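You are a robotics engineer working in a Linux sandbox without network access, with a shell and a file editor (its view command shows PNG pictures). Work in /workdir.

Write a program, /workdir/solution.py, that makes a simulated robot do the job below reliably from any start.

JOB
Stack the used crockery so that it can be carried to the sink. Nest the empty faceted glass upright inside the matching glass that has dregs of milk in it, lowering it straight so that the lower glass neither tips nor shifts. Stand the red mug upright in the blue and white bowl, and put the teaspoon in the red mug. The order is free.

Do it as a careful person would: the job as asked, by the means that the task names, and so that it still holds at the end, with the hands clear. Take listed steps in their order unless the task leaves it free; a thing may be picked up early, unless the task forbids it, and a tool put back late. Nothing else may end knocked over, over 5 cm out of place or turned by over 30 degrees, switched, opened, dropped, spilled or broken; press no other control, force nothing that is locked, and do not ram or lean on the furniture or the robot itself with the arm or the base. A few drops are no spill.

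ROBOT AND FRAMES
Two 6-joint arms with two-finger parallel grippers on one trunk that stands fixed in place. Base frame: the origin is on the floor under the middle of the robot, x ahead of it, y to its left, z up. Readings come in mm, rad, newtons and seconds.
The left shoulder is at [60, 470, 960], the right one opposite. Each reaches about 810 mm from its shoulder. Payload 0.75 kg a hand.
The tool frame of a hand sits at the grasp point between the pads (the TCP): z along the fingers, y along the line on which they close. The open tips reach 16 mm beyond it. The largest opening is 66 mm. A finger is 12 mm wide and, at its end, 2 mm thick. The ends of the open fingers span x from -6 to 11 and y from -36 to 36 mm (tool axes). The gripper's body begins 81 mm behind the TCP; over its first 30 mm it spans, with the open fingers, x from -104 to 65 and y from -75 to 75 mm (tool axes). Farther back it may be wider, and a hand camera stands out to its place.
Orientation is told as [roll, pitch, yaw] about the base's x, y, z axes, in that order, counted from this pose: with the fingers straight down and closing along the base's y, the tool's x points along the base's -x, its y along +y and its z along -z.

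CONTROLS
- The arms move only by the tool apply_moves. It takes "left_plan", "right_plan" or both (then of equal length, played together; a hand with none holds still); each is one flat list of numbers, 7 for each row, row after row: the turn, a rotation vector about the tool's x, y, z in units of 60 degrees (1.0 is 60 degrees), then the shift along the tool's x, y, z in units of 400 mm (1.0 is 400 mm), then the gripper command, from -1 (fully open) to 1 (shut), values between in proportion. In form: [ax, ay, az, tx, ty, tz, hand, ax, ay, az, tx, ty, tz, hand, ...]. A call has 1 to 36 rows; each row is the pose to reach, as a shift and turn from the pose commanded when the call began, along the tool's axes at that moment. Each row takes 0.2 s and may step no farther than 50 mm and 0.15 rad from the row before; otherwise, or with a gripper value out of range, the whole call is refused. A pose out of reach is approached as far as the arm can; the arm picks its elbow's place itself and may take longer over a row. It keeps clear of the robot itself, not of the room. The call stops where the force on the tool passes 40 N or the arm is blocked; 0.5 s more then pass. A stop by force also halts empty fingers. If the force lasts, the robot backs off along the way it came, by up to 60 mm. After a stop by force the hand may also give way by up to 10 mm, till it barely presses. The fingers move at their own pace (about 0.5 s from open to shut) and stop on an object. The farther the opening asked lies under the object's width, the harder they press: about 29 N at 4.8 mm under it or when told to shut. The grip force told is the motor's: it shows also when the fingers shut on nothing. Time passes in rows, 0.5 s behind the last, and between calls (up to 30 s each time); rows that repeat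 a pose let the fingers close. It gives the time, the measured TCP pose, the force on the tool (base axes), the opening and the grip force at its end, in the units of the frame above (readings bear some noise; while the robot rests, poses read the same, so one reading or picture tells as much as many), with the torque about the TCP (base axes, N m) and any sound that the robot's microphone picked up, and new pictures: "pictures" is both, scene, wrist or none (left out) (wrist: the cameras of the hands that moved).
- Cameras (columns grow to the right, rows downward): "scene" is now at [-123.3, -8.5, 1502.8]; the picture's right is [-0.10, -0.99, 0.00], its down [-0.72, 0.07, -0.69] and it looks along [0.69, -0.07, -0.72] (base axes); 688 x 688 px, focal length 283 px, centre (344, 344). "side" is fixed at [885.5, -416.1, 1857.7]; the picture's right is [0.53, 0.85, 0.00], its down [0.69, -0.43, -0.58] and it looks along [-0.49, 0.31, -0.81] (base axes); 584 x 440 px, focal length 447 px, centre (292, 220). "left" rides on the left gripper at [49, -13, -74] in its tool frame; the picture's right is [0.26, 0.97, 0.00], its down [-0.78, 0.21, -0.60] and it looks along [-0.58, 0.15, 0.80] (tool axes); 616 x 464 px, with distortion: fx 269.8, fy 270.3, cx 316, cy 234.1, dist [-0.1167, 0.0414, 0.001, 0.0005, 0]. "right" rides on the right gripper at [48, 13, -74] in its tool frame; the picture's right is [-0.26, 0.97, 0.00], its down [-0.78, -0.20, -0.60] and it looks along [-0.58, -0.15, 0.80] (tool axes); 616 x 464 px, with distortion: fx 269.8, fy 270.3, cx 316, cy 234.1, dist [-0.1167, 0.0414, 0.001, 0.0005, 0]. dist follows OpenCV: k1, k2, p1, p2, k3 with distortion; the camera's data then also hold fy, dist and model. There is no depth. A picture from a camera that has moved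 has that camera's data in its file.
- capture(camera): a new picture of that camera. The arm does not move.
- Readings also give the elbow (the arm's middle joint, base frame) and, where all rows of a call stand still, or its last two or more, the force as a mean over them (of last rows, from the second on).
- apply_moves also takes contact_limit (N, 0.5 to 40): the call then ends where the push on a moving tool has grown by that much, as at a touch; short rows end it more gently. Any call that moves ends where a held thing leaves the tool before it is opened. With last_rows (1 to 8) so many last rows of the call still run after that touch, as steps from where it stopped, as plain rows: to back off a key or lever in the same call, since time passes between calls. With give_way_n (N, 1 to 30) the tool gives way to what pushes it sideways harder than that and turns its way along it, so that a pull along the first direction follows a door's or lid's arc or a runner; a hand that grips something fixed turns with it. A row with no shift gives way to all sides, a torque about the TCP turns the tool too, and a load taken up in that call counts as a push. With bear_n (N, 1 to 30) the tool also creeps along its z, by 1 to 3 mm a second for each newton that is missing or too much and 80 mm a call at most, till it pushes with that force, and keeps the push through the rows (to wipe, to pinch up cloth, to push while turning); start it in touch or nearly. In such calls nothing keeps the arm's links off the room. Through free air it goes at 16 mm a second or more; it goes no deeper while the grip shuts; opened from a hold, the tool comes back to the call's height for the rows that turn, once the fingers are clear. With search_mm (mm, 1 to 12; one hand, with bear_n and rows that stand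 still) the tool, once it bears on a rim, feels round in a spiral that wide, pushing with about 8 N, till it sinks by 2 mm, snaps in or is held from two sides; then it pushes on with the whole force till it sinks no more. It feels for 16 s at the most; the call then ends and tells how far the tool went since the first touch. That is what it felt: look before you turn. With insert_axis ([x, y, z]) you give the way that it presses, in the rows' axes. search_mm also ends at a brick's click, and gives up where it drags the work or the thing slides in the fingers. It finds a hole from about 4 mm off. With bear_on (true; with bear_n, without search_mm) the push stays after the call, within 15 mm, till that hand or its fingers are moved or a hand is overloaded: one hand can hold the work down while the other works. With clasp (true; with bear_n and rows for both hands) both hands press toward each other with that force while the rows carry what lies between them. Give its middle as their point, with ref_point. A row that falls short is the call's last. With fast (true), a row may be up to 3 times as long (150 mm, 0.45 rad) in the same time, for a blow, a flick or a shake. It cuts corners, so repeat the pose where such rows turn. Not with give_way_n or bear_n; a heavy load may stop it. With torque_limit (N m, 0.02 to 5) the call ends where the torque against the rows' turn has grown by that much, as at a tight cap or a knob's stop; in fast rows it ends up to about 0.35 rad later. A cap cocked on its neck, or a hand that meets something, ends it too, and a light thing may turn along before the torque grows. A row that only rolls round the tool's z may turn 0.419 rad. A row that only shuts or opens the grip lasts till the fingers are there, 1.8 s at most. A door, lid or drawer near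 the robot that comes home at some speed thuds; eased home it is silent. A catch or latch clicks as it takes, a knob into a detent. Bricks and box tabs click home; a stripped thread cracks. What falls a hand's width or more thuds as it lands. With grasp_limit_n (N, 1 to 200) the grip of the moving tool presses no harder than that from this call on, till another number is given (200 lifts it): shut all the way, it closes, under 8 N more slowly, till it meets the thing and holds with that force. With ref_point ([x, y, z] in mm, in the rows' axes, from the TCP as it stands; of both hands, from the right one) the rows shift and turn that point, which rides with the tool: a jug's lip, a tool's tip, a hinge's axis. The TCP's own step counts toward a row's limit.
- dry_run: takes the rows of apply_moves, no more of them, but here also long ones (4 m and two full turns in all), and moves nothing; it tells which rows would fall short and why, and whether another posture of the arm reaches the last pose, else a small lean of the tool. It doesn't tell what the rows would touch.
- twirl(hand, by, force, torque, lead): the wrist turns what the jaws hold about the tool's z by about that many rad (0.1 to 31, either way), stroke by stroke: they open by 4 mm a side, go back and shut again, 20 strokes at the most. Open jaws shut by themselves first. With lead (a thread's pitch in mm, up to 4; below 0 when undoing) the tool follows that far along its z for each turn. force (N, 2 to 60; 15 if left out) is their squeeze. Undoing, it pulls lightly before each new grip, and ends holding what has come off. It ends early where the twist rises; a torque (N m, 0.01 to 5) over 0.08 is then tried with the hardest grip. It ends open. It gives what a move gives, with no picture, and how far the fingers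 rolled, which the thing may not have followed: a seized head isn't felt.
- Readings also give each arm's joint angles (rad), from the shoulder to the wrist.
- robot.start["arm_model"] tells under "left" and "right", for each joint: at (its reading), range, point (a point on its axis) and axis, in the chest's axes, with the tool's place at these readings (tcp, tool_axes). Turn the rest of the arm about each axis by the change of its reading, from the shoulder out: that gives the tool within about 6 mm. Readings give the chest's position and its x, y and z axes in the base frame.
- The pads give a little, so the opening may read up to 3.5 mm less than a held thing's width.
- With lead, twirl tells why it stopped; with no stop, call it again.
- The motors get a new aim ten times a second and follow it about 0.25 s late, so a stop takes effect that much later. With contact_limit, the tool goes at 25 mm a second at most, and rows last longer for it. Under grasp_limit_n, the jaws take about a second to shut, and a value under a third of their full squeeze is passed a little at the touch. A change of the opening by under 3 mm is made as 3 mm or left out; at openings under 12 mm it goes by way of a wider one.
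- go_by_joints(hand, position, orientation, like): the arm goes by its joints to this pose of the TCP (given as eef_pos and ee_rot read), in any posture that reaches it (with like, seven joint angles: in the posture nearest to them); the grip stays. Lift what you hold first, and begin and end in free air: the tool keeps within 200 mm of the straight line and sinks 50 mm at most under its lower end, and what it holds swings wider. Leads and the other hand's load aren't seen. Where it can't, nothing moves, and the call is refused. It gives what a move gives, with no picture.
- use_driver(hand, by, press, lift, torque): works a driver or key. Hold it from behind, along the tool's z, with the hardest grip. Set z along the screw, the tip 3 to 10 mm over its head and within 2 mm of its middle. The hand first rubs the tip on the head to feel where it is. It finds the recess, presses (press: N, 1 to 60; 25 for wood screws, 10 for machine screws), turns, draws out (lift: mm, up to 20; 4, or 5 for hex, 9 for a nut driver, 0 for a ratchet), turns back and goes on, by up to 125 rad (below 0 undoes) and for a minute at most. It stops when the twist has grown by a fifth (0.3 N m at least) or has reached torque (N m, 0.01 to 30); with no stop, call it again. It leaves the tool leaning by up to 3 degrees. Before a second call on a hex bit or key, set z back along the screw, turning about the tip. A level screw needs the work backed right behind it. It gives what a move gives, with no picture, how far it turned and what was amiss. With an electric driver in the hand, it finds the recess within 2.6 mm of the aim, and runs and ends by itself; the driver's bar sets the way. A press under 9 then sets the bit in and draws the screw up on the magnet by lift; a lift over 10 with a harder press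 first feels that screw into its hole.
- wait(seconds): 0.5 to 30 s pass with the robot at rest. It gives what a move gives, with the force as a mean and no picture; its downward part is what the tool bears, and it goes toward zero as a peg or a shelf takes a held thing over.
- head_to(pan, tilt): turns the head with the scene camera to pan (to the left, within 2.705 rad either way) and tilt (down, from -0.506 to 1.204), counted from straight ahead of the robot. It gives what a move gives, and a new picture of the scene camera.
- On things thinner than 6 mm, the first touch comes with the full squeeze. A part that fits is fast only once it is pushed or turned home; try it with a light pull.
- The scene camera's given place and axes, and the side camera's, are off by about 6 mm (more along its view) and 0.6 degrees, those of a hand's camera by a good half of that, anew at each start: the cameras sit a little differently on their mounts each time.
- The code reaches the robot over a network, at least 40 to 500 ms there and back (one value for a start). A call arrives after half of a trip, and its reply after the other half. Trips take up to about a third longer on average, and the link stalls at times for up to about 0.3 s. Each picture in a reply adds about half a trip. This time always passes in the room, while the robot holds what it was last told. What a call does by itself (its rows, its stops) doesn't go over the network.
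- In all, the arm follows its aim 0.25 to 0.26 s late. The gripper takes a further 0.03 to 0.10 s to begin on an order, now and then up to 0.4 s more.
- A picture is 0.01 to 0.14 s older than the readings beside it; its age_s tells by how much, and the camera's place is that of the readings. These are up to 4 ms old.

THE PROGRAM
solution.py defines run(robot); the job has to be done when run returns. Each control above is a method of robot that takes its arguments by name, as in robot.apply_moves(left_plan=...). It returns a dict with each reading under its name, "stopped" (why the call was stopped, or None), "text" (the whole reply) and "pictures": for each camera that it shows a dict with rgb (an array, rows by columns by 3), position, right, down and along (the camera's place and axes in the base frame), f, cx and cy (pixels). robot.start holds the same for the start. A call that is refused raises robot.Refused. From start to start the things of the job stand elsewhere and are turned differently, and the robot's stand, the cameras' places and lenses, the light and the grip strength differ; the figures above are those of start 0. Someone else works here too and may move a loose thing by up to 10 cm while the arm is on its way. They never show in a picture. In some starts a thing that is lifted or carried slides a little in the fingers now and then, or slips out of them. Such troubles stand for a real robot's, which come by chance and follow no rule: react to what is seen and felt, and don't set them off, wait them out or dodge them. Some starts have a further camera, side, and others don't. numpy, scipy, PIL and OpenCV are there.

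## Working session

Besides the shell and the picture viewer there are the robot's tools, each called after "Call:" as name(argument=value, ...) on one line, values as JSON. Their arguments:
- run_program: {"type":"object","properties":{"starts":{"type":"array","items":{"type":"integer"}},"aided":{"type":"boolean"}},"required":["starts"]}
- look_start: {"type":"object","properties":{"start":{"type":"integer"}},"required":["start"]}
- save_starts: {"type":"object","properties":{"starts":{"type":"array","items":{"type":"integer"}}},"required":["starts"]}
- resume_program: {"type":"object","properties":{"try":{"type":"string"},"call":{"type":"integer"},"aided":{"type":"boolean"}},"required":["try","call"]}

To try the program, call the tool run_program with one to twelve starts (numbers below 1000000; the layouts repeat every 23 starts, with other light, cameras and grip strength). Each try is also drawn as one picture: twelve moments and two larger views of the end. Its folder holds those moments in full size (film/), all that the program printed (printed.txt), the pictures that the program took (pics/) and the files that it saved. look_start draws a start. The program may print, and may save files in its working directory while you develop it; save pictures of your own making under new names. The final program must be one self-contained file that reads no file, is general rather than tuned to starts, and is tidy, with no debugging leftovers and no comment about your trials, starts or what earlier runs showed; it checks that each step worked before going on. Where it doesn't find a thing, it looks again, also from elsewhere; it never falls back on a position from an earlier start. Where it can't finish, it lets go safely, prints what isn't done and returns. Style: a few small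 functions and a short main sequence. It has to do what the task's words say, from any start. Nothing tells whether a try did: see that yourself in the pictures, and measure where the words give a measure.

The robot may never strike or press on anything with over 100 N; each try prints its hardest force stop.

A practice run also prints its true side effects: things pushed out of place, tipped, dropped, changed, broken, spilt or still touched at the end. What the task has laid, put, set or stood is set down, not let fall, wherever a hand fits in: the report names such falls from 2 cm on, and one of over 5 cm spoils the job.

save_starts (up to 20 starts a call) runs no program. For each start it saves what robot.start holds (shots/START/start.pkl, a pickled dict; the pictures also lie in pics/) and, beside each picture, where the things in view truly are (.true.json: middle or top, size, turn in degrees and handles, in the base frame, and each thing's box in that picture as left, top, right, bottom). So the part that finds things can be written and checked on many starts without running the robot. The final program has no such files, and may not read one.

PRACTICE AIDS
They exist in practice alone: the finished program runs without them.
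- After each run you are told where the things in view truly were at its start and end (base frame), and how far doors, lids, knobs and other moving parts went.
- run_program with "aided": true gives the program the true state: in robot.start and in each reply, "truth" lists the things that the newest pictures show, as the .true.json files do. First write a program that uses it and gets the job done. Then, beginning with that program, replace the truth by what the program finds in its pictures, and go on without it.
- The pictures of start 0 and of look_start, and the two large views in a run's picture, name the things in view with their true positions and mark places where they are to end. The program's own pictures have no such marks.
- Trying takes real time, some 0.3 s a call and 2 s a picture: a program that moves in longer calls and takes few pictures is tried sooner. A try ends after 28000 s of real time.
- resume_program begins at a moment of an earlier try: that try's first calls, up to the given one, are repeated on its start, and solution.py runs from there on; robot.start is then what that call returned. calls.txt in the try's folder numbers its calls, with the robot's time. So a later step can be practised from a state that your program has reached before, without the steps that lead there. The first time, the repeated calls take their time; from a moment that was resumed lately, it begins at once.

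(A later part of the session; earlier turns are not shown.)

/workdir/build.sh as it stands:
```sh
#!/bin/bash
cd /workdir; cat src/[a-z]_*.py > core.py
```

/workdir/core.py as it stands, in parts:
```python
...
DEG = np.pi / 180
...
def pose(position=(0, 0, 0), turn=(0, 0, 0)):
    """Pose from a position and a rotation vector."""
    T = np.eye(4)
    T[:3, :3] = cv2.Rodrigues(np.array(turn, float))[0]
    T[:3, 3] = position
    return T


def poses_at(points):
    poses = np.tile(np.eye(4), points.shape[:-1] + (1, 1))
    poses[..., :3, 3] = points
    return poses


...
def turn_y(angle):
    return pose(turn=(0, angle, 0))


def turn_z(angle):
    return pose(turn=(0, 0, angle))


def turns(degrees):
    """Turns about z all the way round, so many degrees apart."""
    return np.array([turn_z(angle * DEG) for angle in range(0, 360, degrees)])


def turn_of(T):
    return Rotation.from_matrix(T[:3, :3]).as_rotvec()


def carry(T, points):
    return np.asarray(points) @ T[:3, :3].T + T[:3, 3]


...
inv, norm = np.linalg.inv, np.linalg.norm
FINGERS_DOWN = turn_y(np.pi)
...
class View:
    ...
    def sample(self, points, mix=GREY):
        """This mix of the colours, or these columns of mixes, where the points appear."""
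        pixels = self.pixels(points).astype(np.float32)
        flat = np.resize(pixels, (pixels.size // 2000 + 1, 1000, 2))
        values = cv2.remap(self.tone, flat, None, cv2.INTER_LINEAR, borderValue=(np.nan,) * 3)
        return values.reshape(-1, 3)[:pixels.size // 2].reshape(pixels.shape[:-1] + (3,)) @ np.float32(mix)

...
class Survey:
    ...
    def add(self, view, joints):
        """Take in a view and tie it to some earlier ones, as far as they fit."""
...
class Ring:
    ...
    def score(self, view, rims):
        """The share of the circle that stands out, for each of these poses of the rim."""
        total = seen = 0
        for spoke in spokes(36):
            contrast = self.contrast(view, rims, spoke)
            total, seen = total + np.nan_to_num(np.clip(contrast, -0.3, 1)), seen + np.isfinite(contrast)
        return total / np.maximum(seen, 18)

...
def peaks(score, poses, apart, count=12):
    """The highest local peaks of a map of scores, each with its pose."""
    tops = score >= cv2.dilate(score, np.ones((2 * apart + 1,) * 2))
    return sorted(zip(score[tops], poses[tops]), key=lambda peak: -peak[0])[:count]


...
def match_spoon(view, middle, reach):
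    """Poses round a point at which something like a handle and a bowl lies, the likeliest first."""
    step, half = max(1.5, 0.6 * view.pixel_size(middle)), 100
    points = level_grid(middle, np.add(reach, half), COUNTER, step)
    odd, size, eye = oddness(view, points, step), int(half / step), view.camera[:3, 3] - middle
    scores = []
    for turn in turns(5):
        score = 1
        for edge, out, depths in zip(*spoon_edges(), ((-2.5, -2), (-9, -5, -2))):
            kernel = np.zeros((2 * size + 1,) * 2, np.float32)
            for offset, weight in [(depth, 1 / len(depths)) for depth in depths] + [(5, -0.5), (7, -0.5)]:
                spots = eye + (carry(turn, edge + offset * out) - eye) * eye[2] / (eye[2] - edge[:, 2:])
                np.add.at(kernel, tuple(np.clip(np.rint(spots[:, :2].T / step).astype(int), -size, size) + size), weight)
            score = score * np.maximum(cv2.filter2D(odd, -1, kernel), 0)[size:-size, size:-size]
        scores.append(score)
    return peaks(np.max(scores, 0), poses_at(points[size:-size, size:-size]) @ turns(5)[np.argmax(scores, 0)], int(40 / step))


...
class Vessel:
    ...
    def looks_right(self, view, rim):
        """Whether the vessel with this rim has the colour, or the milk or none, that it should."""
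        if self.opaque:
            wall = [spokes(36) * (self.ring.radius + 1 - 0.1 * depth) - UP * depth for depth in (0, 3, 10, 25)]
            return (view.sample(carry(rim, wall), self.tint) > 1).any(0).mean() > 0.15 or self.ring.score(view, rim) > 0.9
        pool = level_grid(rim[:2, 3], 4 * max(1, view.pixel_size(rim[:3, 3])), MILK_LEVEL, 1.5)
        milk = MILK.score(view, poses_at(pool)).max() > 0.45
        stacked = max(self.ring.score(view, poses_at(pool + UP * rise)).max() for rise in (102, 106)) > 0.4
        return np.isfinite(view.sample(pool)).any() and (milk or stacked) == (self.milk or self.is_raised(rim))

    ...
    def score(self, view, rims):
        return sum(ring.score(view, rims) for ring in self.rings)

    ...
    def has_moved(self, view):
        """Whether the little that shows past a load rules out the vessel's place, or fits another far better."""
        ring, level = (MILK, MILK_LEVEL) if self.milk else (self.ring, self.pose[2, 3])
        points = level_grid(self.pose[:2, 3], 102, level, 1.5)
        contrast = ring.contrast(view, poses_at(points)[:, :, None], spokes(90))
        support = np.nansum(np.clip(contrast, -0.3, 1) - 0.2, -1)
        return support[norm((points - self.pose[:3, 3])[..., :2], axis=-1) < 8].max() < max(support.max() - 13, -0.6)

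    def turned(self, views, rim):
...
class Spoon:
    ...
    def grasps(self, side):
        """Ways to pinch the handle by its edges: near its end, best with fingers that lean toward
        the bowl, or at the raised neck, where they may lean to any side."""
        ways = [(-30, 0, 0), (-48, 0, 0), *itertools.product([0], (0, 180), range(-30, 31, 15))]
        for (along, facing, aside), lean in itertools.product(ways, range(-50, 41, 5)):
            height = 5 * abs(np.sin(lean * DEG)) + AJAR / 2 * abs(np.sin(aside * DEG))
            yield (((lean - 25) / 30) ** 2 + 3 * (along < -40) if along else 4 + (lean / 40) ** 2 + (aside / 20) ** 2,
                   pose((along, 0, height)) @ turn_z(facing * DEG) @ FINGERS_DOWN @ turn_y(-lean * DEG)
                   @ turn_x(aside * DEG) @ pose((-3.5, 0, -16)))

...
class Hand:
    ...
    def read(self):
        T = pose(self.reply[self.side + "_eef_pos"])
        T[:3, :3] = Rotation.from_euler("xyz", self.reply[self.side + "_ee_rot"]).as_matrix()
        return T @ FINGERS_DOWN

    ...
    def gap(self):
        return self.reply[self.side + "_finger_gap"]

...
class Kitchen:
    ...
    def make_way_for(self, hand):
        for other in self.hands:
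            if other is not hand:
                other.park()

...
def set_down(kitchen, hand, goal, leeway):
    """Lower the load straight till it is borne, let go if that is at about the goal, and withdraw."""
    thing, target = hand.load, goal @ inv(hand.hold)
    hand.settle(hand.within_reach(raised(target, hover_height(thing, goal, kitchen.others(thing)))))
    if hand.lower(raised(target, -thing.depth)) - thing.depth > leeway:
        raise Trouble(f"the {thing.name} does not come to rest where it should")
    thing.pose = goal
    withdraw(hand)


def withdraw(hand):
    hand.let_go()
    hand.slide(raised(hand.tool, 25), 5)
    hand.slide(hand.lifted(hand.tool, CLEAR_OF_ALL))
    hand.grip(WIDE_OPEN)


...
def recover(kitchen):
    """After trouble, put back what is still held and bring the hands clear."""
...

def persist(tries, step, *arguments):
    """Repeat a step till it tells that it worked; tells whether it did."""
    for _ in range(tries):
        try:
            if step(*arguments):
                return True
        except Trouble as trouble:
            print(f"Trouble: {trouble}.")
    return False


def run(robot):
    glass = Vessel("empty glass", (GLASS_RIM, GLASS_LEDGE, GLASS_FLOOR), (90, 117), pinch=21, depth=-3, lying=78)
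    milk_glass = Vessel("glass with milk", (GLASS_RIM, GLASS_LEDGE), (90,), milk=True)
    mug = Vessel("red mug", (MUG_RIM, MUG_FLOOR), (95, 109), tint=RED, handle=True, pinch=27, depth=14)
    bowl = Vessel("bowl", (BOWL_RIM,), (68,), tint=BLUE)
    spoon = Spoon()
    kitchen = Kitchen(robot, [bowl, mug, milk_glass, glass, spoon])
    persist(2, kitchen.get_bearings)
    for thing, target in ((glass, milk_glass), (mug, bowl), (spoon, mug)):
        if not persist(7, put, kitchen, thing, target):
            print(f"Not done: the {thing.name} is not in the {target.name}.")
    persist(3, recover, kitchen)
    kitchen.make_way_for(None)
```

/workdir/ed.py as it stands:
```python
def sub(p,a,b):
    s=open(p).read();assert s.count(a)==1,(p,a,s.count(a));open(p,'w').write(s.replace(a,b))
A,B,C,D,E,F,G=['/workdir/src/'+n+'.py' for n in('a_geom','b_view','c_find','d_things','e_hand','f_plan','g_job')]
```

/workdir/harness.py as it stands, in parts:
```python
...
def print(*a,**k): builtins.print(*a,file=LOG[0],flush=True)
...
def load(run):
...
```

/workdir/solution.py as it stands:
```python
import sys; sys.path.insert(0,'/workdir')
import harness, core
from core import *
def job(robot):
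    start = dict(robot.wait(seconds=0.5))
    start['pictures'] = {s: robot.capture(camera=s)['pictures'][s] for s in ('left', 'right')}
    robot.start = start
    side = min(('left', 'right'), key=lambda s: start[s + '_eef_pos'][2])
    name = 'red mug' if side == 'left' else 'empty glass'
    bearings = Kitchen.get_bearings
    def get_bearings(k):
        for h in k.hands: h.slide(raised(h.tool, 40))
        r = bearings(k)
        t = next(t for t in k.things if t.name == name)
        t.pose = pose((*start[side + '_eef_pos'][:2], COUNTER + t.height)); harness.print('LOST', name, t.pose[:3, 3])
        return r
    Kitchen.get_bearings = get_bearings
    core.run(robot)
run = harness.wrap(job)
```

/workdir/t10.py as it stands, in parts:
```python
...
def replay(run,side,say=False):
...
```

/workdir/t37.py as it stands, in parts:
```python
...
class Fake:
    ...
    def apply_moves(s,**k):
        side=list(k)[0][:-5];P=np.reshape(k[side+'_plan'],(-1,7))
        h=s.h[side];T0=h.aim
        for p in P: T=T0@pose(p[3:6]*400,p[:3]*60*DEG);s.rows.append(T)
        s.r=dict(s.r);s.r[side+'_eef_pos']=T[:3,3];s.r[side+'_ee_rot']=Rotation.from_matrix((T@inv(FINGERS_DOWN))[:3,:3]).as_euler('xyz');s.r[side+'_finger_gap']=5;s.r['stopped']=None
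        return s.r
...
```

```bash
cd /workdir && cat > p11.py <<'E'
from ed import *
sub(C,'''                np.add.at(kernel, tuple(np.clip(np.rint(spots[:, :2].T / step).astype(int), -size, size) + size), weight)
''','''                cells = np.clip(np.rint(spots[:, :2].T / step).astype(int), -size, size) + size
                np.add.at(kernel, tuple(cells), weight)
''')
sub(C,'''    return peaks(np.max(scores, 0), poses_at(points[size:-size, size:-size]) @ turns(5)[np.argmax(scores, 0)], int(40 / step))
''','''    poses = poses_at(points[size:-size, size:-size]) @ turns(5)[np.argmax(scores, 0)]
    return peaks(np.max(scores, 0), poses, int(40 / step))
''')
sub(D,'''            return (view.sample(carry(rim, wall), self.tint) > 1).any(0).mean() > 0.15 or self.ring.score(view, rim) > 0.9
''','''            tinted = (view.sample(carry(rim, wall), self.tint) > 1).any(0)
            return tinted.mean() > 0.15 or self.ring.score(view, rim) > 0.9
''')
sub(D,'''        return support[norm((points - self.pose[:3, 3])[..., :2], axis=-1) < 8].max() < max(support.max() - 13, -0.6)
''','''        in_place = norm((points - self.pose[:3, 3])[..., :2], axis=-1) < 8
        return support[in_place].max() < max(support.max() - 13, -0.6)
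''')
sub(D,'''            yield (((lean - 25) / 30) ** 2 + 3 * (along < -40) if along else 4 + (lean / 40) ** 2 + (aside / 20) ** 2,
                   pose((along, 0, height)) @ turn_z(facing * DEG) @ FINGERS_DOWN @ turn_y(-lean * DEG)
''','''            near_end = ((lean - 25) / 30) ** 2 + 3 * (along < -40)
            yield (near_end if along else 4 + (lean / 40) ** 2 + (aside / 20) ** 2,
                   pose((along, 0, height)) @ turn_z(facing * DEG) @ FINGERS_DOWN @ turn_y(-lean * DEG)
''')
sub(G,'''def persist(tries''','''def step_back(kitchen):
    recover(kitchen)
    kitchen.make_way_for(None)
    return True


def persist(tries''')
sub(G,'''            withdraw(hand)
    return True
''','''            withdraw(hand)
''')
sub(G,'''        except Trouble as trouble:
''','''        except (Trouble, ValueError) as trouble:  # A fit to a useless picture raises the latter.
''')
sub(G,'''    persist(3, recover, kitchen)
    kitchen.make_way_for(None)
''','''    if not persist(3, step_back, kitchen):
        print("Not done: the hands are not clear.")
''')
E
python p11.py && ./build.sh && sed -i 's/persist(3, recover, kitchen)/persist(3, step_back, kitchen)/' dev_lay.py && cp core.py solution.py && python -c "import solution" && tail -42 solution.py && rm -rf src_bak11 && cp -r src src_bak11
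```

```text
def recover(kitchen):
    """After trouble, put back what is still held and bring the hands clear."""
    for hand in kitchen.hands:
        if thing := hand.load:
            carry_to(kitchen, hand, thing.pose)
            set_down(kitchen, hand, thing.pose, 35)
        if hand.opening < WIDE_OPEN or hand.lowest(hand.tool) < CLEAR_OF_ALL - 10:
            withdraw(hand)


def step_back(kitchen):
    recover(kitchen)
    kitchen.make_way_for(None)
    return True


def persist(tries, step, *arguments):
    """Repeat a step till it tells that it worked; tells whether it did."""
    for _ in range(tries):
        try:
            if step(*arguments):
                return True
        except (Trouble, ValueError) as trouble:  # A fit to a useless picture raises the latter.
            print(f"Trouble: {trouble}.")
    return False


def run(robot):
    glass = Vessel("empty glass", (GLASS_RIM, GLASS_LEDGE, GLASS_FLOOR), (90, 117), pinch=21, depth=-3, lying=78)
    milk_glass = Vessel("glass with milk", (GLASS_RIM, GLASS_LEDGE), (90,), milk=True)
    mug = Vessel("red mug", (MUG_RIM, MUG_FLOOR), (95, 109), tint=RED, handle=True, pinch=27, depth=14)
    bowl = Vessel("bowl", (BOWL_RIM,), (68,), tint=BLUE)
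    spoon = Spoon()
    kitchen = Kitchen(robot, [bowl, mug, milk_glass, glass, spoon])
    persist(2, kitchen.get_bearings)
    for thing, target in ((glass, milk_glass), (mug, bowl), (spoon, mug)):
        if not persist(7, put, kitchen, thing, target):
            print(f"Not done: the {thing.name} is not in the {target.name}.")
    if not persist(3, step_back, kitchen):
        print("Not done: the hands are not clear.")
```

Call:
run_program(starts=[200,201,202,203,204,205,206,207,208,209,210,211], aided=false)

```text
start 200: the program ran to its end; ended at 393 s after 219 calls; force stops 0; side effects: none; picture: runs/028_start200/film.png
truly, at the start (base frame, mm): faceted glass middle [480.0, -164.0, 965.0], turned 57.0 degrees; faceted glass middle [588.0, -373.0, 965.0], turned -5.0 degrees; mug middle [488.0, 113.0, 967.0], turned 4.0 degrees; cereal bowl middle [455.0, 281.0, 954.0], turned -153.0 degrees; teaspoon middle [359.0, 71.0, 927.0], turned 121.0 degrees; black probe middle [595.0, 428.0, 926.0], turned -90.0 degrees; red probe middle [620.0, 428.0, 926.0], turned -90.0 degrees; hob screw middle [640.0, -510.0, 928.0], turned -90.0 degrees; black test lead middle [634.0, 585.0, 923.0]; hob screw middle [636.0, -600.0, 923.0], turned -87.0 degrees; red test lead middle [658.0, 545.0, 923.0]; blanking cap middle [670.0, -380.0, 944.0], turned -90.0 degrees; hob screw middle [662.0, -568.0, 923.0], turned 47.0 degrees; plug fuse middle [669.0, 405.0, 923.0], turned -82.0 degrees; gas union middle [670.0, -380.0, 935.0], turned -90.0 degrees; cross-head screwdriver middle [600.0, -170.0, 934.0], turned 86.0 degrees
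truly, at the end (base frame, mm): faceted glass middle [587.0, -373.0, 992.0], turned 21.0 degrees; faceted glass middle [587.0, -373.0, 965.0], turned -5.0 degrees; mug middle [467.0, 284.0, 981.0], turned 15.0 degrees; cereal bowl middle [455.0, 281.0, 954.0], turned -153.0 degrees; teaspoon middle [444.0, 259.0, 1003.0], turned 74.0 degrees; black probe middle [595.0, 428.0, 926.0], turned -90.0 degrees; red probe middle [620.0, 428.0, 926.0], turned -90.0 degrees; hob screw middle [640.0, -510.0, 928.0], turned -90.0 degrees; black test lead middle [634.0, 585.0, 923.0]
truly, parts that move: multimeter dial turns from -90 (shut) to 90 (open) degrees: 0 at the start, 0 to 0 on the way, 0 at the end; tool drawer slides from 0 (shut) to 420 (open) mm: 0 at the start, 0 to 0 on the way, 0 at the end; crockery door turns from 0 (shut) to 100 (open) degrees: 0 at the start, 0 to 0 on the way, 0 at the end

start 201: the program ran to its end; ended at 389 s after 215 calls; force stops 0; side effects: none; picture: runs/028_start201/film.png
truly, at the start (base frame, mm): faceted glass middle [514.0, -73.0, 965.0], turned -98.0 degrees; faceted glass middle [469.0, -352.0, 965.0], turned 140.0 degrees; mug middle [518.0, 73.0, 967.0], turned -75.0 degrees; cereal bowl middle [383.0, 267.0, 954.0], turned -5.0 degrees; teaspoon middle [364.0, -17.0, 927.0], turned 129.0 degrees; black probe middle [595.0, 428.0, 926.0], turned -90.0 degrees; red probe middle [620.0, 428.0, 926.0], turned -90.0 degrees; hob screw middle [640.0, -510.0, 928.0], turned -90.0 degrees; black test lead middle [634.0, 585.0, 923.0]; hob screw middle [636.0, -600.0, 923.0], turned -87.0 degrees; red test lead middle [658.0, 545.0, 923.0]; blanking cap middle [670.0, -380.0, 944.0], turned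 -90.0 degrees; hob screw middle [662.0, -568.0, 923.0], turned 47.0 degrees; gas union middle [670.0, -380.0, 935.0], turned -90.0 degrees; plug fuse middle [669.0, 405.0, 923.0], turned -82.0 degrees; cross-head screwdriver middle [600.0, -170.0, 934.0], turned 86.0 degrees
truly, at the end (base frame, mm): faceted glass middle [469.0, -352.0, 999.0], turned -103.0 degrees; faceted glass middle [469.0, -352.0, 965.0], turned 140.0 degrees; mug middle [381.0, 255.0, 980.0], turned -102.0 degrees; cereal bowl middle [383.0, 267.0, 954.0], turned -5.0 degrees; teaspoon middle [393.0, 255.0, 1003.0], turned 119.0 degrees; black probe middle [595.0, 428.0, 926.0], turned -90.0 degrees; red probe middle [620.0, 428.0, 926.0], turned -90.0 degrees; hob screw middle [640.0, -510.0, 928.0], turned -90.0 degrees; black test lead middle [634.0, 585.0, 923.0]; hob screw middle [636.0, -600.0, 923.0], turned -87.0 degrees; red test lead middle [658.0, 545.0, 923.0]
truly, parts that move: multimeter dial turns from -90 (shut) to 90 (open) degrees: 0 at the start, 0 to 0 on the way, 0 at the end; tool drawer slides from 0 (shut) to 420 (open) mm: 0 at the start, 0 to 0 on the way, 0 at the end; crockery door turns from 0 (shut) to 100 (open) degrees: 0 at the start, 0 to 0 on the way, 0 at the end

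start 202: the program ran to its end; ended at 362 s after 207 calls; force stops 0; side effects: none; picture: runs/028_start202/film.png
truly, at the start (base frame, mm): faceted glass middle [448.0, -80.0, 965.0], turned 31.0 degrees; faceted glass middle [428.0, -293.0, 965.0], turned 76.0 degrees; mug middle [450.0, 84.0, 967.0], turned -108.0 degrees; cereal bowl middle [379.0, 368.0, 954.0], turned -52.0 degrees; teaspoon middle [310.0, 110.0, 927.0], turned -73.0 degrees; hob screw middle [590.0, -510.0, 928.0], turned -90.0 degrees; hob screw middle [586.0, -600.0, 923.0], turned -87.0 degrees; blanking cap middle [620.0, -380.0, 944.0], turned -90.0 degrees; hob screw middle [612.0, -568.0, 923.0], turned 47.0 degrees; gas union middle [620.0, -380.0, 935.0], turned -90.0 degrees; cross-head screwdriver middle [550.0, -170.0, 934.0], turned 86.0 degrees; spanner middle [575.0, 60.0, 924.0], turned -107.0 degrees; tool drawer middle [515.0, -531.0, 774.0], slid to 0.0 (shut 0.0, open 420.0); spanner middle [595.0, 215.0, 923.0], turned -42.0 degrees
truly, at the end (base frame, mm): faceted glass middle [428.0, -293.0, 998.0], turned 33.0 degrees; faceted glass middle [428.0, -293.0, 965.0], turned 76.0 degrees; mug middle [388.0, 357.0, 979.0], turned -53.0 degrees; cereal bowl middle [380.0, 368.0, 954.0], turned -53.0 degrees; teaspoon middle [389.0, 393.0, 1002.0], turned -113.0 degrees; black probe middle [545.0, 428.0, 926.0], turned -90.0 degrees; red probe middle [570.0, 428.0, 926.0], turned -90.0 degrees; hob screw middle [590.0, -510.0, 928.0], turned -90.0 degrees; black test lead middle [584.0, 585.0, 923.0]; red test lead middle [608.0, 545.0, 923.0]; hob screw middle [586.0, -600.0, 923.0], turned -87.0 degrees; blanking cap middle [620.0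, -380.0, 944.0], turned -90.0 degrees; plug fuse middle [619.0, 405.0, 923.0], turned -82.0 degrees; hob screw middle [612.0, -568.0, 923.0], turned 47.0 degrees; gas union middle [620.0, -380.0, 935.0], turned -90.0 degrees; cross-head screwdriver middle [550.0, -170.0, 934.0], turned 86.0 degrees
truly, parts that move: tool drawer slides from 0 (shut) to 420 (open) mm: 0 at the start, 0 to 0 on the way, 0 at the end
Trouble: the red mug is not between the fingers.

start 203: the program ran to its end; ended at 429 s after 211 calls; force stops 0; side effects: none; picture: runs/028_start203/film.png
truly, at the start (base frame, mm): faceted glass middle [481.0, -97.0, 965.0], turned 87.0 degrees; faceted glass middle [542.0, -288.0, 965.0], turned 174.0 degrees; mug middle [540.0, 36.0, 967.0], turned 36.0 degrees; cereal bowl middle [503.0, 323.0, 954.0], turned -169.0 degrees; teaspoon middle [436.0, 160.0, 927.0], turned 173.0 degrees; black probe middle [645.0, 478.0, 926.0], turned -90.0 degrees; red probe middle [670.0, 478.0, 926.0], turned -90.0 degrees
truly, at the end (base frame, mm): faceted glass middle [542.0, -288.0, 998.0], turned 54.0 degrees; faceted glass middle [542.0, -288.0, 965.0], turned 174.0 degrees; mug middle [514.0, 331.0, 980.0], turned 46.0 degrees; cereal bowl middle [503.0, 323.0, 954.0], turned -169.0 degrees; teaspoon middle [512.0, 332.0, 1002.0], turned -139.0 degrees; black probe middle [645.0, 478.0, 926.0], turned -90.0 degrees; red probe middle [670.0, 478.0, 926.0], turned -90.0 degrees
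truly, parts that move: tool drawer slides from 0 (shut) to 420 (open) mm: 0 at the start, 0 to 0 on the way, 0 at the end
Trouble: the teaspoon is not between the fingers.

start 204: the program ran to its end; ended at 438 s after 224 calls; force stops 0; side effects: none; picture: runs/028_start204/film.png
truly, at the start (base frame, mm): faceted glass middle [351.0, -197.0, 965.0], turned -139.0 degrees; faceted glass middle [471.0, -397.0, 965.0], turned 24.0 degrees; mug middle [441.0, 113.0, 967.0], turned 89.0 degrees; cereal bowl middle [392.0, 280.0, 954.0], turned 170.0 degrees; teaspoon middle [344.0, 8.0, 927.0], turned 107.0 degrees; black probe middle [545.0, 378.0, 926.0], turned -90.0 degrees; red probe middle [570.0, 378.0, 926.0], turned -90.0 degrees; black test lead middle [584.0, 535.0, 923.0]; hob screw middle [590.0, -560.0, 928.0], turned -90.0 degrees; blanking cap middle [620.0, -430.0, 944.0], turned -90.0 degrees; red test lead middle [608.0, 495.0, 923.0]; cross-head screwdriver middle [550.0, -220.0, 934.0], turned 86.0 degrees; gas union middle [620.0, -430.0, 935.0], turned -90.0 degrees; hob screw middle [586.0, -650.0, 923.0], turned -87.0 degrees; plug fuse middle [619.0, 355.0, 923.0], turned -82.0 degrees; hob screw middle [612.0, -618.0, 923.0], turned 47.0 degrees
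truly, at the end (base frame, mm): faceted glass middle [471.0, -397.0, 993.0], turned 177.0 degrees; faceted glass middle [471.0, -397.0, 965.0], turned 23.0 degrees; mug middle [384.0, 289.0, 980.0], turned 131.0 degrees; cereal bowl middle [392.0, 279.0, 954.0], turned 171.0 degrees; teaspoon middle [405.0, 257.0, 1003.0], turned 117.0 degrees; black probe middle [545.0, 378.0, 926.0], turned -90.0 degrees; red probe middle [570.0, 378.0, 926.0], turned -90.0 degrees; black test lead middle [584.0, 535.0, 923.0]; red test lead middle [608.0, 495.0, 923.0]; hob screw middle [590.0, -560.0, 928.0], turned -90.0 degrees; cross-head screwdriver middle [550.0, -220.0, 934.0], turned 86.0 degrees; blanking cap middle [620.0, -430.0, 944.0], turned -90.0 degrees; gas union middle [620.0, -430.0, 935.0], turned -90.0 degrees; plug fuse middle [619.0, 355.0, 923.0], turned -82.0 degrees; hob screw middle [586.0, -650.0, 923.0], turned -87.0 degrees; hob screw middle [612.0, -618.0, 923.0], turned 47.0 degrees
truly, parts that move: tool drawer slides from 0 (shut) to 420 (open) mm: 0 at the start, 0 to 0 on the way, 0 at the end; multimeter dial turns from -90 (shut) to 90 (open) degrees: 0 at the start, 0 to 0 on the way, 0 at the end; crockery door turns from 0 (shut) to 100 (open) degrees: 0 at the start, 0 to 0 on the way, 0 at the end

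start 205: the program ran to its end; ended at 309 s after 171 calls; force stops 0; side effects: none; picture: runs/028_start205/film.png
truly, at the start (base frame, mm): faceted glass middle [417.0, -47.0, 965.0], turned 74.0 degrees; faceted glass middle [483.0, -412.0, 965.0], turned 68.0 degrees; mug middle [510.0, 131.0, 967.0], turned -84.0 degrees; cereal bowl middle [477.0, 338.0, 954.0], turned 9.0 degrees; teaspoon middle [402.0, 157.0, 927.0], turned 81.0 degrees; black probe middle [645.0, 478.0, 926.0], turned -90.0 degrees; red probe middle [670.0, 478.0, 926.0], turned -90.0 degrees
truly, at the end (base frame, mm): faceted glass middle [483.0, -412.0, 994.0], turned 14.0 degrees; faceted glass middle [483.0, -412.0, 965.0], turned 68.0 degrees; mug middle [478.0, 326.0, 981.0], turned -85.0 degrees; cereal bowl middle [477.0, 338.0, 954.0], turned 9.0 degrees; teaspoon middle [475.0, 323.0, 1004.0], turned 89.0 degrees; black probe middle [645.0, 478.0, 926.0], turned -90.0 degrees
truly, parts that move: tool drawer slides from 0 (shut) to 420 (open) mm: 0 at the start, 0 to 0 on the way, 0 at the end

start 206: the program ran to its end; ended at 477 s after 227 calls; force stops 0; side effects: none; picture: runs/028_start206/film.png
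truly, at the start (base frame, mm): faceted glass middle [382.0, -254.0, 965.0], turned -117.0 degrees; faceted glass middle [408.0, -407.0, 965.0], turned 86.0 degrees; mug middle [461.0, -100.0, 967.0], turned 97.0 degrees; cereal bowl middle [399.0, 123.0, 954.0], turned -53.0 degrees; teaspoon middle [328.0, -109.0, 927.0], turned 102.0 degrees; black test lead middle [584.0, 435.0, 923.0]; black probe middle [545.0, 278.0, 926.0], turned -90.0 degrees; red test lead middle [608.0, 395.0, 923.0]; red probe middle [570.0, 278.0, 926.0], turned -90.0 degrees; cross-head screwdriver middle [550.0, -320.0, 934.0], turned 86.0 degrees; spanner middle [575.0, -90.0, 924.0], turned -107.0 degrees; pliers middle [621.0, -302.0, 928.0], turned -81.0 degrees
truly, at the end (base frame, mm): faceted glass middle [409.0, -407.0, 998.0], turned -161.0 degrees; faceted glass middle [409.0, -407.0, 965.0], turned 86.0 degrees; mug middle [389.0, 122.0, 981.0], turned 180.0 degrees; cereal bowl middle [400.0, 124.0, 954.0], turned -55.0 degrees; teaspoon middle [420.0, 134.0, 1005.0], turned -135.0 degrees; cross-head screwdriver middle [550.0, -320.0, 934.0], turned 86.0 degrees; black test lead middle [584.0, 435.0, 923.0]; black probe middle [545.0, 278.0, 926.0], turned -90.0 degrees; blanking cap middle [620.0, -530.0, 944.0], turned -90.0 degrees; gas union middle [620.0, -530.0, 935.0], turned -90.0 degrees; red test lead middle [608.0, 395.0, 923.0]; red probe middle [570.0, 278.0, 926.0], turned -90.0 degrees; hob screw middle [590.0, -660.0, 928.0], turned -90.0 degrees; pliers middle [621.0, -302.0, 928.0], turned -81.0 degrees
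truly, parts that move: multimeter dial turns from -90 (shut) to 90 (open) degrees: 0 at the start, 0 to 0 on the way, 0 at the end; crockery door turns from 0 (shut) to 100 (open) degrees: 0 at the start, 0 to 0 on the way, 0 at the end

start 207: the program ran to its end; ended at 528 s after 287 calls; force stops 0; side effects: none; picture: runs/028_start207/film.png
truly, at the start (base frame, mm): faceted glass middle [527.0, -132.0, 965.0], turned 124.0 degrees; faceted glass middle [541.0, -402.0, 965.0], turned -56.0 degrees; mug middle [542.0, 7.0, 967.0], turned 81.0 degrees; cereal bowl middle [455.0, 228.0, 954.0], turned 135.0 degrees; teaspoon middle [418.0, 30.0, 927.0], turned 98.0 degrees; black probe middle [645.0, 378.0, 926.0], turned -90.0 degrees; red probe middle [670.0, 378.0, 926.0], turned -90.0 degrees
truly, at the end (base frame, mm): faceted glass middle [541.0, -402.0, 998.0], turned 108.0 degrees; faceted glass middle [541.0, -402.0, 965.0], turned -55.0 degrees; mug middle [460.0, 239.0, 980.0], turned 77.0 degrees; cereal bowl middle [456.0, 227.0, 954.0], turned 136.0 degrees; teaspoon middle [474.0, 219.0, 1003.0], turned 165.0 degrees; black probe middle [645.0, 378.0, 926.0], turned -90.0 degrees
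truly, parts that move: multimeter dial turns from -90 (shut) to 90 (open) degrees: 0 at the start, 0 to 0 on the way, 0 at the end; tool drawer slides from 0 (shut) to 420 (open) mm: 0 at the start, 0 to 0 on the way, 0 at the end
Trouble: the empty glass is no longer where it was.

start 208: the program ran to its end; ended at 329 s after 173 calls; force stops 0; side effects: none; picture: runs/028_start208/film.png
truly, at the start (base frame, mm): faceted glass middle [385.0, -42.0, 965.0], turned 0.0 degrees; faceted glass middle [464.0, -300.0, 965.0], turned -175.0 degrees; mug middle [415.0, 207.0, 967.0], turned -90.0 degrees; cereal bowl middle [304.0, 398.0, 954.0], turned 148.0 degrees; teaspoon middle [267.0, 196.0, 927.0], turned -129.0 degrees; hob screw middle [536.0, -500.0, 923.0], turned -87.0 degrees; hob screw middle [540.0, -410.0, 928.0], turned -90.0 degrees; hob screw middle [562.0, -468.0, 923.0], turned 47.0 degrees; insulating tape middle [550.0, -630.0, 929.0], turned -90.0 degrees; spanner middle [525.0, 160.0, 924.0], turned -107.0 degrees; blanking cap middle [570.0, -280.0, 944.0], turned -90.0 degrees; spanner middle [545.0, 315.0, 923.0], turned -42.0 degrees; gas union middle [570.0, -280.0, 935.0], turned -90.0 degrees; tool drawer middle [465.0, -431.0, 774.0], slid to 0.0 (shut 0.0, open 420.0); hob screw middle [654.0, -430.0, 932.0], turned -90.0 degrees; screw dish middle [670.0, -430.0, 933.0], turned -90.0 degrees
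truly, at the end (base frame, mm): faceted glass middle [464.0, -300.0, 994.0], turned -19.0 degrees; faceted glass middle [464.0, -300.0, 965.0], turned -175.0 degrees; mug middle [306.0, 384.0, 980.0], turned -87.0 degrees; cereal bowl middle [304.0, 398.0, 954.0], turned 148.0 degrees; teaspoon middle [320.0, 421.0, 1000.0], turned -133.0 degrees; black probe middle [495.0, 528.0, 926.0], turned -90.0 degrees; red probe middle [520.0, 528.0, 926.0], turned -90.0 degrees; hob screw middle [536.0, -500.0, 923.0], turned -87.0 degrees; hob screw middle [540.0, -410.0, 928.0], turned -90.0 degrees; hob screw middle [562.0, -468.0, 923.0], turned 47.0 degrees; plug fuse middle [569.0, 505.0, 923.0], turned -82.0 degrees; spanner middle [545.0, 315.0, 923.0], turned -42.0 degrees; insulating tape middle [550.0, -630.0, 929.0], turned -90.0 degrees; red test lead middle [558.0, 645.0, 923.0]; black test lead middle [534.0, 685.0, 923.0]; blanking cap middle [570.0, -280.0, 944.0], turned -90.0 degrees
truly, parts that move: tool drawer slides from 0 (shut) to 420 (open) mm: 0 at the start, 0 to 0 on the way, 0 at the end

start 209: the program ran to its end; ended at 426 s after 225 calls; force stops 0; side effects: none; picture: runs/028_start209/film.png
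truly, at the start (base frame, mm): faceted glass middle [485.0, -198.0, 965.0], turned -20.0 degrees; faceted glass middle [435.0, -442.0, 965.0], turned 76.0 degrees; mug middle [422.0, 134.0, 967.0], turned 160.0 degrees; cereal bowl middle [436.0, 358.0, 954.0], turned -169.0 degrees; teaspoon middle [409.0, -57.0, 927.0], turned -55.0 degrees; black probe middle [645.0, 428.0, 926.0], turned -90.0 degrees; red probe middle [670.0, 428.0, 926.0], turned -90.0 degrees
truly, at the end (base frame, mm): faceted glass middle [434.0, -442.0, 997.0], turned -8.0 degrees; faceted glass middle [434.0, -442.0, 965.0], turned 75.0 degrees; mug middle [422.0, 360.0, 979.0], turned -169.0 degrees; cereal bowl middle [436.0, 363.0, 954.0], turned -169.0 degrees; teaspoon middle [442.0, 343.0, 1000.0], turned 92.0 degrees; black probe middle [645.0, 428.0, 926.0], turned -90.0 degrees
truly, parts that move: multimeter dial turns from -90 (shut) to 90 (open) degrees: 0 at the start, 0 to 0 on the way, 0 at the end; tool drawer slides from 0 (shut) to 420 (open) mm: 0 at the start, 0 to 0 on the way, 0 at the end; crockery door turns from 0 (shut) to 100 (open) degrees: 0 at the start, 0 to 0 on the way, 0 at the end
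Trouble: the empty glass is no longer where it was.
Trouble: the red mug is not between the fingers.

start 210: the program ran to its end; ended at 3450 s after 889 calls; force stops 0; side effects: mug tipped; mug was let fall 4 cm into its place; picture: runs/028_start210/film.png
truly, at the start (base frame, mm): faceted glass middle [425.0, -44.0, 965.0], turned -174.0 degrees; faceted glass middle [463.0, -277.0, 965.0], turned 10.0 degrees; mug middle [488.0, 83.0, 967.0], turned -18.0 degrees; cereal bowl middle [440.0, 404.0, 954.0], turned 142.0 degrees; teaspoon middle [371.0, 220.0, 927.0], turned 178.0 degrees; hob screw middle [636.0, -500.0, 923.0], turned -87.0 degrees; hob screw middle [640.0, -410.0, 928.0], turned -90.0 degrees; hob screw middle [662.0, -468.0, 923.0], turned 47.0 degrees; spanner middle [625.0, 160.0, 924.0], turned -107.0 degrees; insulating tape middle [650.0, -630.0, 929.0], turned -90.0 degrees
truly, at the end (base frame, mm): faceted glass middle [462.0, -273.0, 998.0], turned 173.0 degrees; faceted glass middle [462.0, -274.0, 965.0], turned 9.0 degrees; mug middle [476.0, 147.0, 951.0], turned -69.0 degrees; cereal bowl middle [440.0, 404.0, 954.0], turned 142.0 degrees; teaspoon middle [371.0, 220.0, 927.0], turned 178.0 degrees; black probe middle [595.0, 528.0, 926.0], turned -90.0 degrees; red probe middle [620.0, 528.0, 926.0], turned -90.0 degrees; hob screw middle [636.0, -500.0, 923.0], turned -87.0 degrees; hob screw middle [640.0, -410.0, 928.0], turned -90.0 degrees; hob screw middle [662.0, -468.0, 923.0], turned 47.0 degrees
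truly, parts that move: tool drawer slides from 0 (shut) to 420 (open) mm: 0 at the start, 0 to 0 on the way, 0 at the end; multimeter dial turns from -90 (shut) to 90 (open) degrees: 0 at the start, 0 to 0 on the way, 0 at the end
Trouble: the red mug is no longer where it was.
Trouble: the red mug is not between the fingers.
Trouble: the red mug is nowhere to be seen.
Trouble: the red mug is nowhere to be seen.
Trouble: the red mug is nowhere to be seen.
Trouble: the red mug is nowhere to be seen.
Trouble: the red mug is nowhere to be seen.
Not done: the red mug is not in the bowl.
Trouble: the red mug is nowhere to be seen.
Trouble: the red mug is nowhere to be seen.
Trouble: the red mug is nowhere to be seen.
Trouble: the red mug does not stand upright.
Trouble: the red mug is nowhere to be seen.
Trouble: the red mug is nowhere to be seen.
Trouble: the red mug is nowhere to be seen.
Not done: the teaspoon is not in the red mug.

start 211: the program ran to its end; ended at 366 s after 192 calls; force stops 0; side effects: none; picture: runs/028_start211/film.png
truly, at the start (base frame, mm): faceted glass middle [348.0, -135.0, 965.0], turned -56.0 degrees; faceted glass middle [443.0, -378.0, 965.0], turned 24.0 degrees; mug middle [399.0, 5.0, 967.0], turned -72.0 degrees; cereal bowl middle [403.0, 349.0, 954.0], turned 119.0 degrees; teaspoon middle [298.0, 128.0, 927.0], turned -99.0 degrees; black probe middle [545.0, 478.0, 926.0], turned -90.0 degrees; red probe middle [570.0, 478.0, 926.0], turned -90.0 degrees; hob screw middle [590.0, -460.0, 928.0], turned -90.0 degrees; hob screw middle [586.0, -550.0, 923.0], turned -87.0 degrees; hob screw middle [612.0, -518.0, 923.0], turned 47.0 degrees; plug fuse middle [619.0, 455.0, 923.0], turned -82.0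 degrees; black test lead middle [584.0, 635.0, 923.0]; red test lead middle [608.0, 595.0, 923.0]; blanking cap middle [620.0, -330.0, 944.0], turned -90.0 degrees; gas union middle [620.0, -330.0, 935.0], turned -90.0 degrees; insulating tape middle [600.0, -680.0, 929.0], turned -90.0 degrees
truly, at the end (base frame, mm): faceted glass middle [444.0, -378.0, 996.0], turned -74.0 degrees; faceted glass middle [443.0, -378.0, 965.0], turned 24.0 degrees; mug middle [407.0, 335.0, 979.0], turned -80.0 degrees; cereal bowl middle [405.0, 348.0, 954.0], turned 118.0 degrees; teaspoon middle [422.0, 355.0, 1001.0], turned -178.0 degrees; black probe middle [545.0, 478.0, 926.0], turned -90.0 degrees; red probe middle [570.0, 478.0, 926.0], turned -90.0 degrees; hob screw middle [590.0, -460.0, 928.0], turned -90.0 degrees; hob screw middle [586.0, -550.0, 923.0], turned -87.0 degrees; plug fuse middle [619.0, 455.0, 923.0], turned -82.0 degrees; hob screw middle [612.0, -518.0, 923.0], turned 47.0 degrees; black test lead middle [584.0, 635.0, 923.0]; red test lead middle [608.0, 595.0, 923.0]; blanking cap middle [620.0, -330.0, 944.0], turned -90.0 degrees; gas union middle [620.0, -330.0, 935.0], turned -90.0 degrees; spanner middle [595.0, 265.0, 923.0], turned -42.0 degrees
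truly, parts that move: tool drawer slides from 0 (shut) to 420 (open) mm: 0 at the start, 0 to 0 on the way, 0 at the end
Trouble: the empty glass is no longer where it was.
```

```bash
cd /workdir && cat > dev_replay.py <<'E'
import sys; sys.path.insert(0,'/workdir')
import pickle, json, numpy as np
from core import *
def run(robot):
    cfg = json.load(open('/workdir/replay.json'))
    M = pickle.load(open(f'/workdir/runs/{cfg["run"]}/log.pkl', 'rb'))['moves']
    n, _, k, _ = next(m for m in M if m[0] == cfg['call'])
    key = next(iter(k)); side = key[:-5]; P = np.float64(k[key]).reshape(-1, 7)
    T = [pose(p[3:6] * 400, p[:3] * 60 * DEG) for p in P]
    at, done = np.eye(4), 0
    for upto in cfg['cuts']:
        rows = [inv(at) @ T[min(i, len(T) - 1)] for i in range(done, upto)]
        r = robot.apply_moves(**{key: np.ravel([np.r_[turn_of(x) / (60 * DEG), x[:3, 3] / 400, 1] for x in rows]).tolist()}, pictures='wrist')
        at, done = at @ rows[-1], upto
        m = [t for t in r.get('truth', []) if t['name'] == 'mug' and t['centre'][0] < 700]
        print(upto, r['time'], 'gap', r[side + '_finger_gap'], [(np.subtract(t['centre'], r[side + '_eef_pos']).round().tolist(), t['tilt']) for t in m], r['stopped'])
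        if r['stopped']: break
E
cp dev_replay.py solution.py; echo '{"run":"022_start100","call":111,"cuts":[14,22,25,27,29,31,33,34,35,36,37]}' > replay.json
```

```text
(no output)
```

Call:
resume_program(try="022_start100", call=110, aided=true)

```text
start 100: the program ran to its end; ended at 215 s after 4 calls; force stops 0; side effects: mug tipped; mug was dropped, not set down; picture: runs/029_start100/film.png
truly, at the start (base frame, mm): faceted glass middle [453.0, -233.0, 965.0], turned -76.0 degrees; faceted glass middle [468.0, -487.0, 965.0], turned -104.0 degrees; mug middle [410.0, -49.0, 967.0], turned -92.0 degrees; cereal bowl middle [406.0, 284.0, 954.0], turned 156.0 degrees; teaspoon middle [290.0, 63.0, 927.0], turned -82.0 degrees; black probe middle [545.0, 377.0, 926.0], turned -90.0 degrees; red probe middle [570.0, 377.0, 926.0], turned -90.0 degrees; black test lead middle [584.0, 535.0, 923.0]; red test lead middle [608.0, 495.0, 923.0]; plug fuse middle [619.0, 355.0, 923.0], turned -82.0 degrees; cross-head screwdriver middle [550.0, -220.0, 934.0], turned 86.0 degrees; plug fuse middle [664.0, 380.0, 923.0], turned -82.0 degrees; spanner middle [575.0, 10.0, 924.0], turned -107.0 degrees
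truly, at the end (base frame, mm): faceted glass middle [469.0, -485.0, 992.0], turned -134.0 degrees; faceted glass middle [469.0, -485.0, 965.0], turned -108.0 degrees; mug middle [275.0, 195.0, 62.0], turned 23.0 degrees; cereal bowl middle [407.0, 286.0, 954.0], turned 156.0 degrees; teaspoon middle [293.0, 58.0, 927.0], turned -88.0 degrees; spanner middle [595.0, 165.0, 923.0], turned -42.0 degrees; black probe middle [545.0, 377.0, 926.0], turned -90.0 degrees; spanner middle [575.0, 10.0, 924.0], turned -107.0 degrees; red probe middle [570.0, 377.0, 926.0], turned -90.0 degrees; blanking cap middle [620.0, -430.0, 944.0], turned -90.0 degrees; cross-head screwdriver middle [550.0, -220.0, 934.0], turned 86.0 degrees; sponge middle [710.0, 70.0, 936.0]; gas union middle [620.0, -430.0, 935.0], turned -90.0 degrees; hob screw middle [586.0, -650.0, 923.0], turned -87.0 degrees; red test lead middle [608.0, 495.0, 923.0]; hob screw middle [612.0, -618.0, 923.0], turned 47.0 degrees
truly, parts that move: tool drawer slides from 0 (shut) to 420 (open) mm: 0 at the start, 0 to 0 on the way, 0 at the end
14 210.3 gap 6.8 [([34.0, -10.0, -37.0], 1)] None
22 212.5 gap 5.1 [([34.0, -17.0, -39.0], 7)] None
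25 213.8 gap 11.2 [([-2.0, -36.0, -106.0], 34)] None
27 214.9 gap 0.0 [([-127.0, -90.0, -954.0], 111)] stopped in row 1 (left hand): the held thing left the tool; the commanded pose is now the measured one
```

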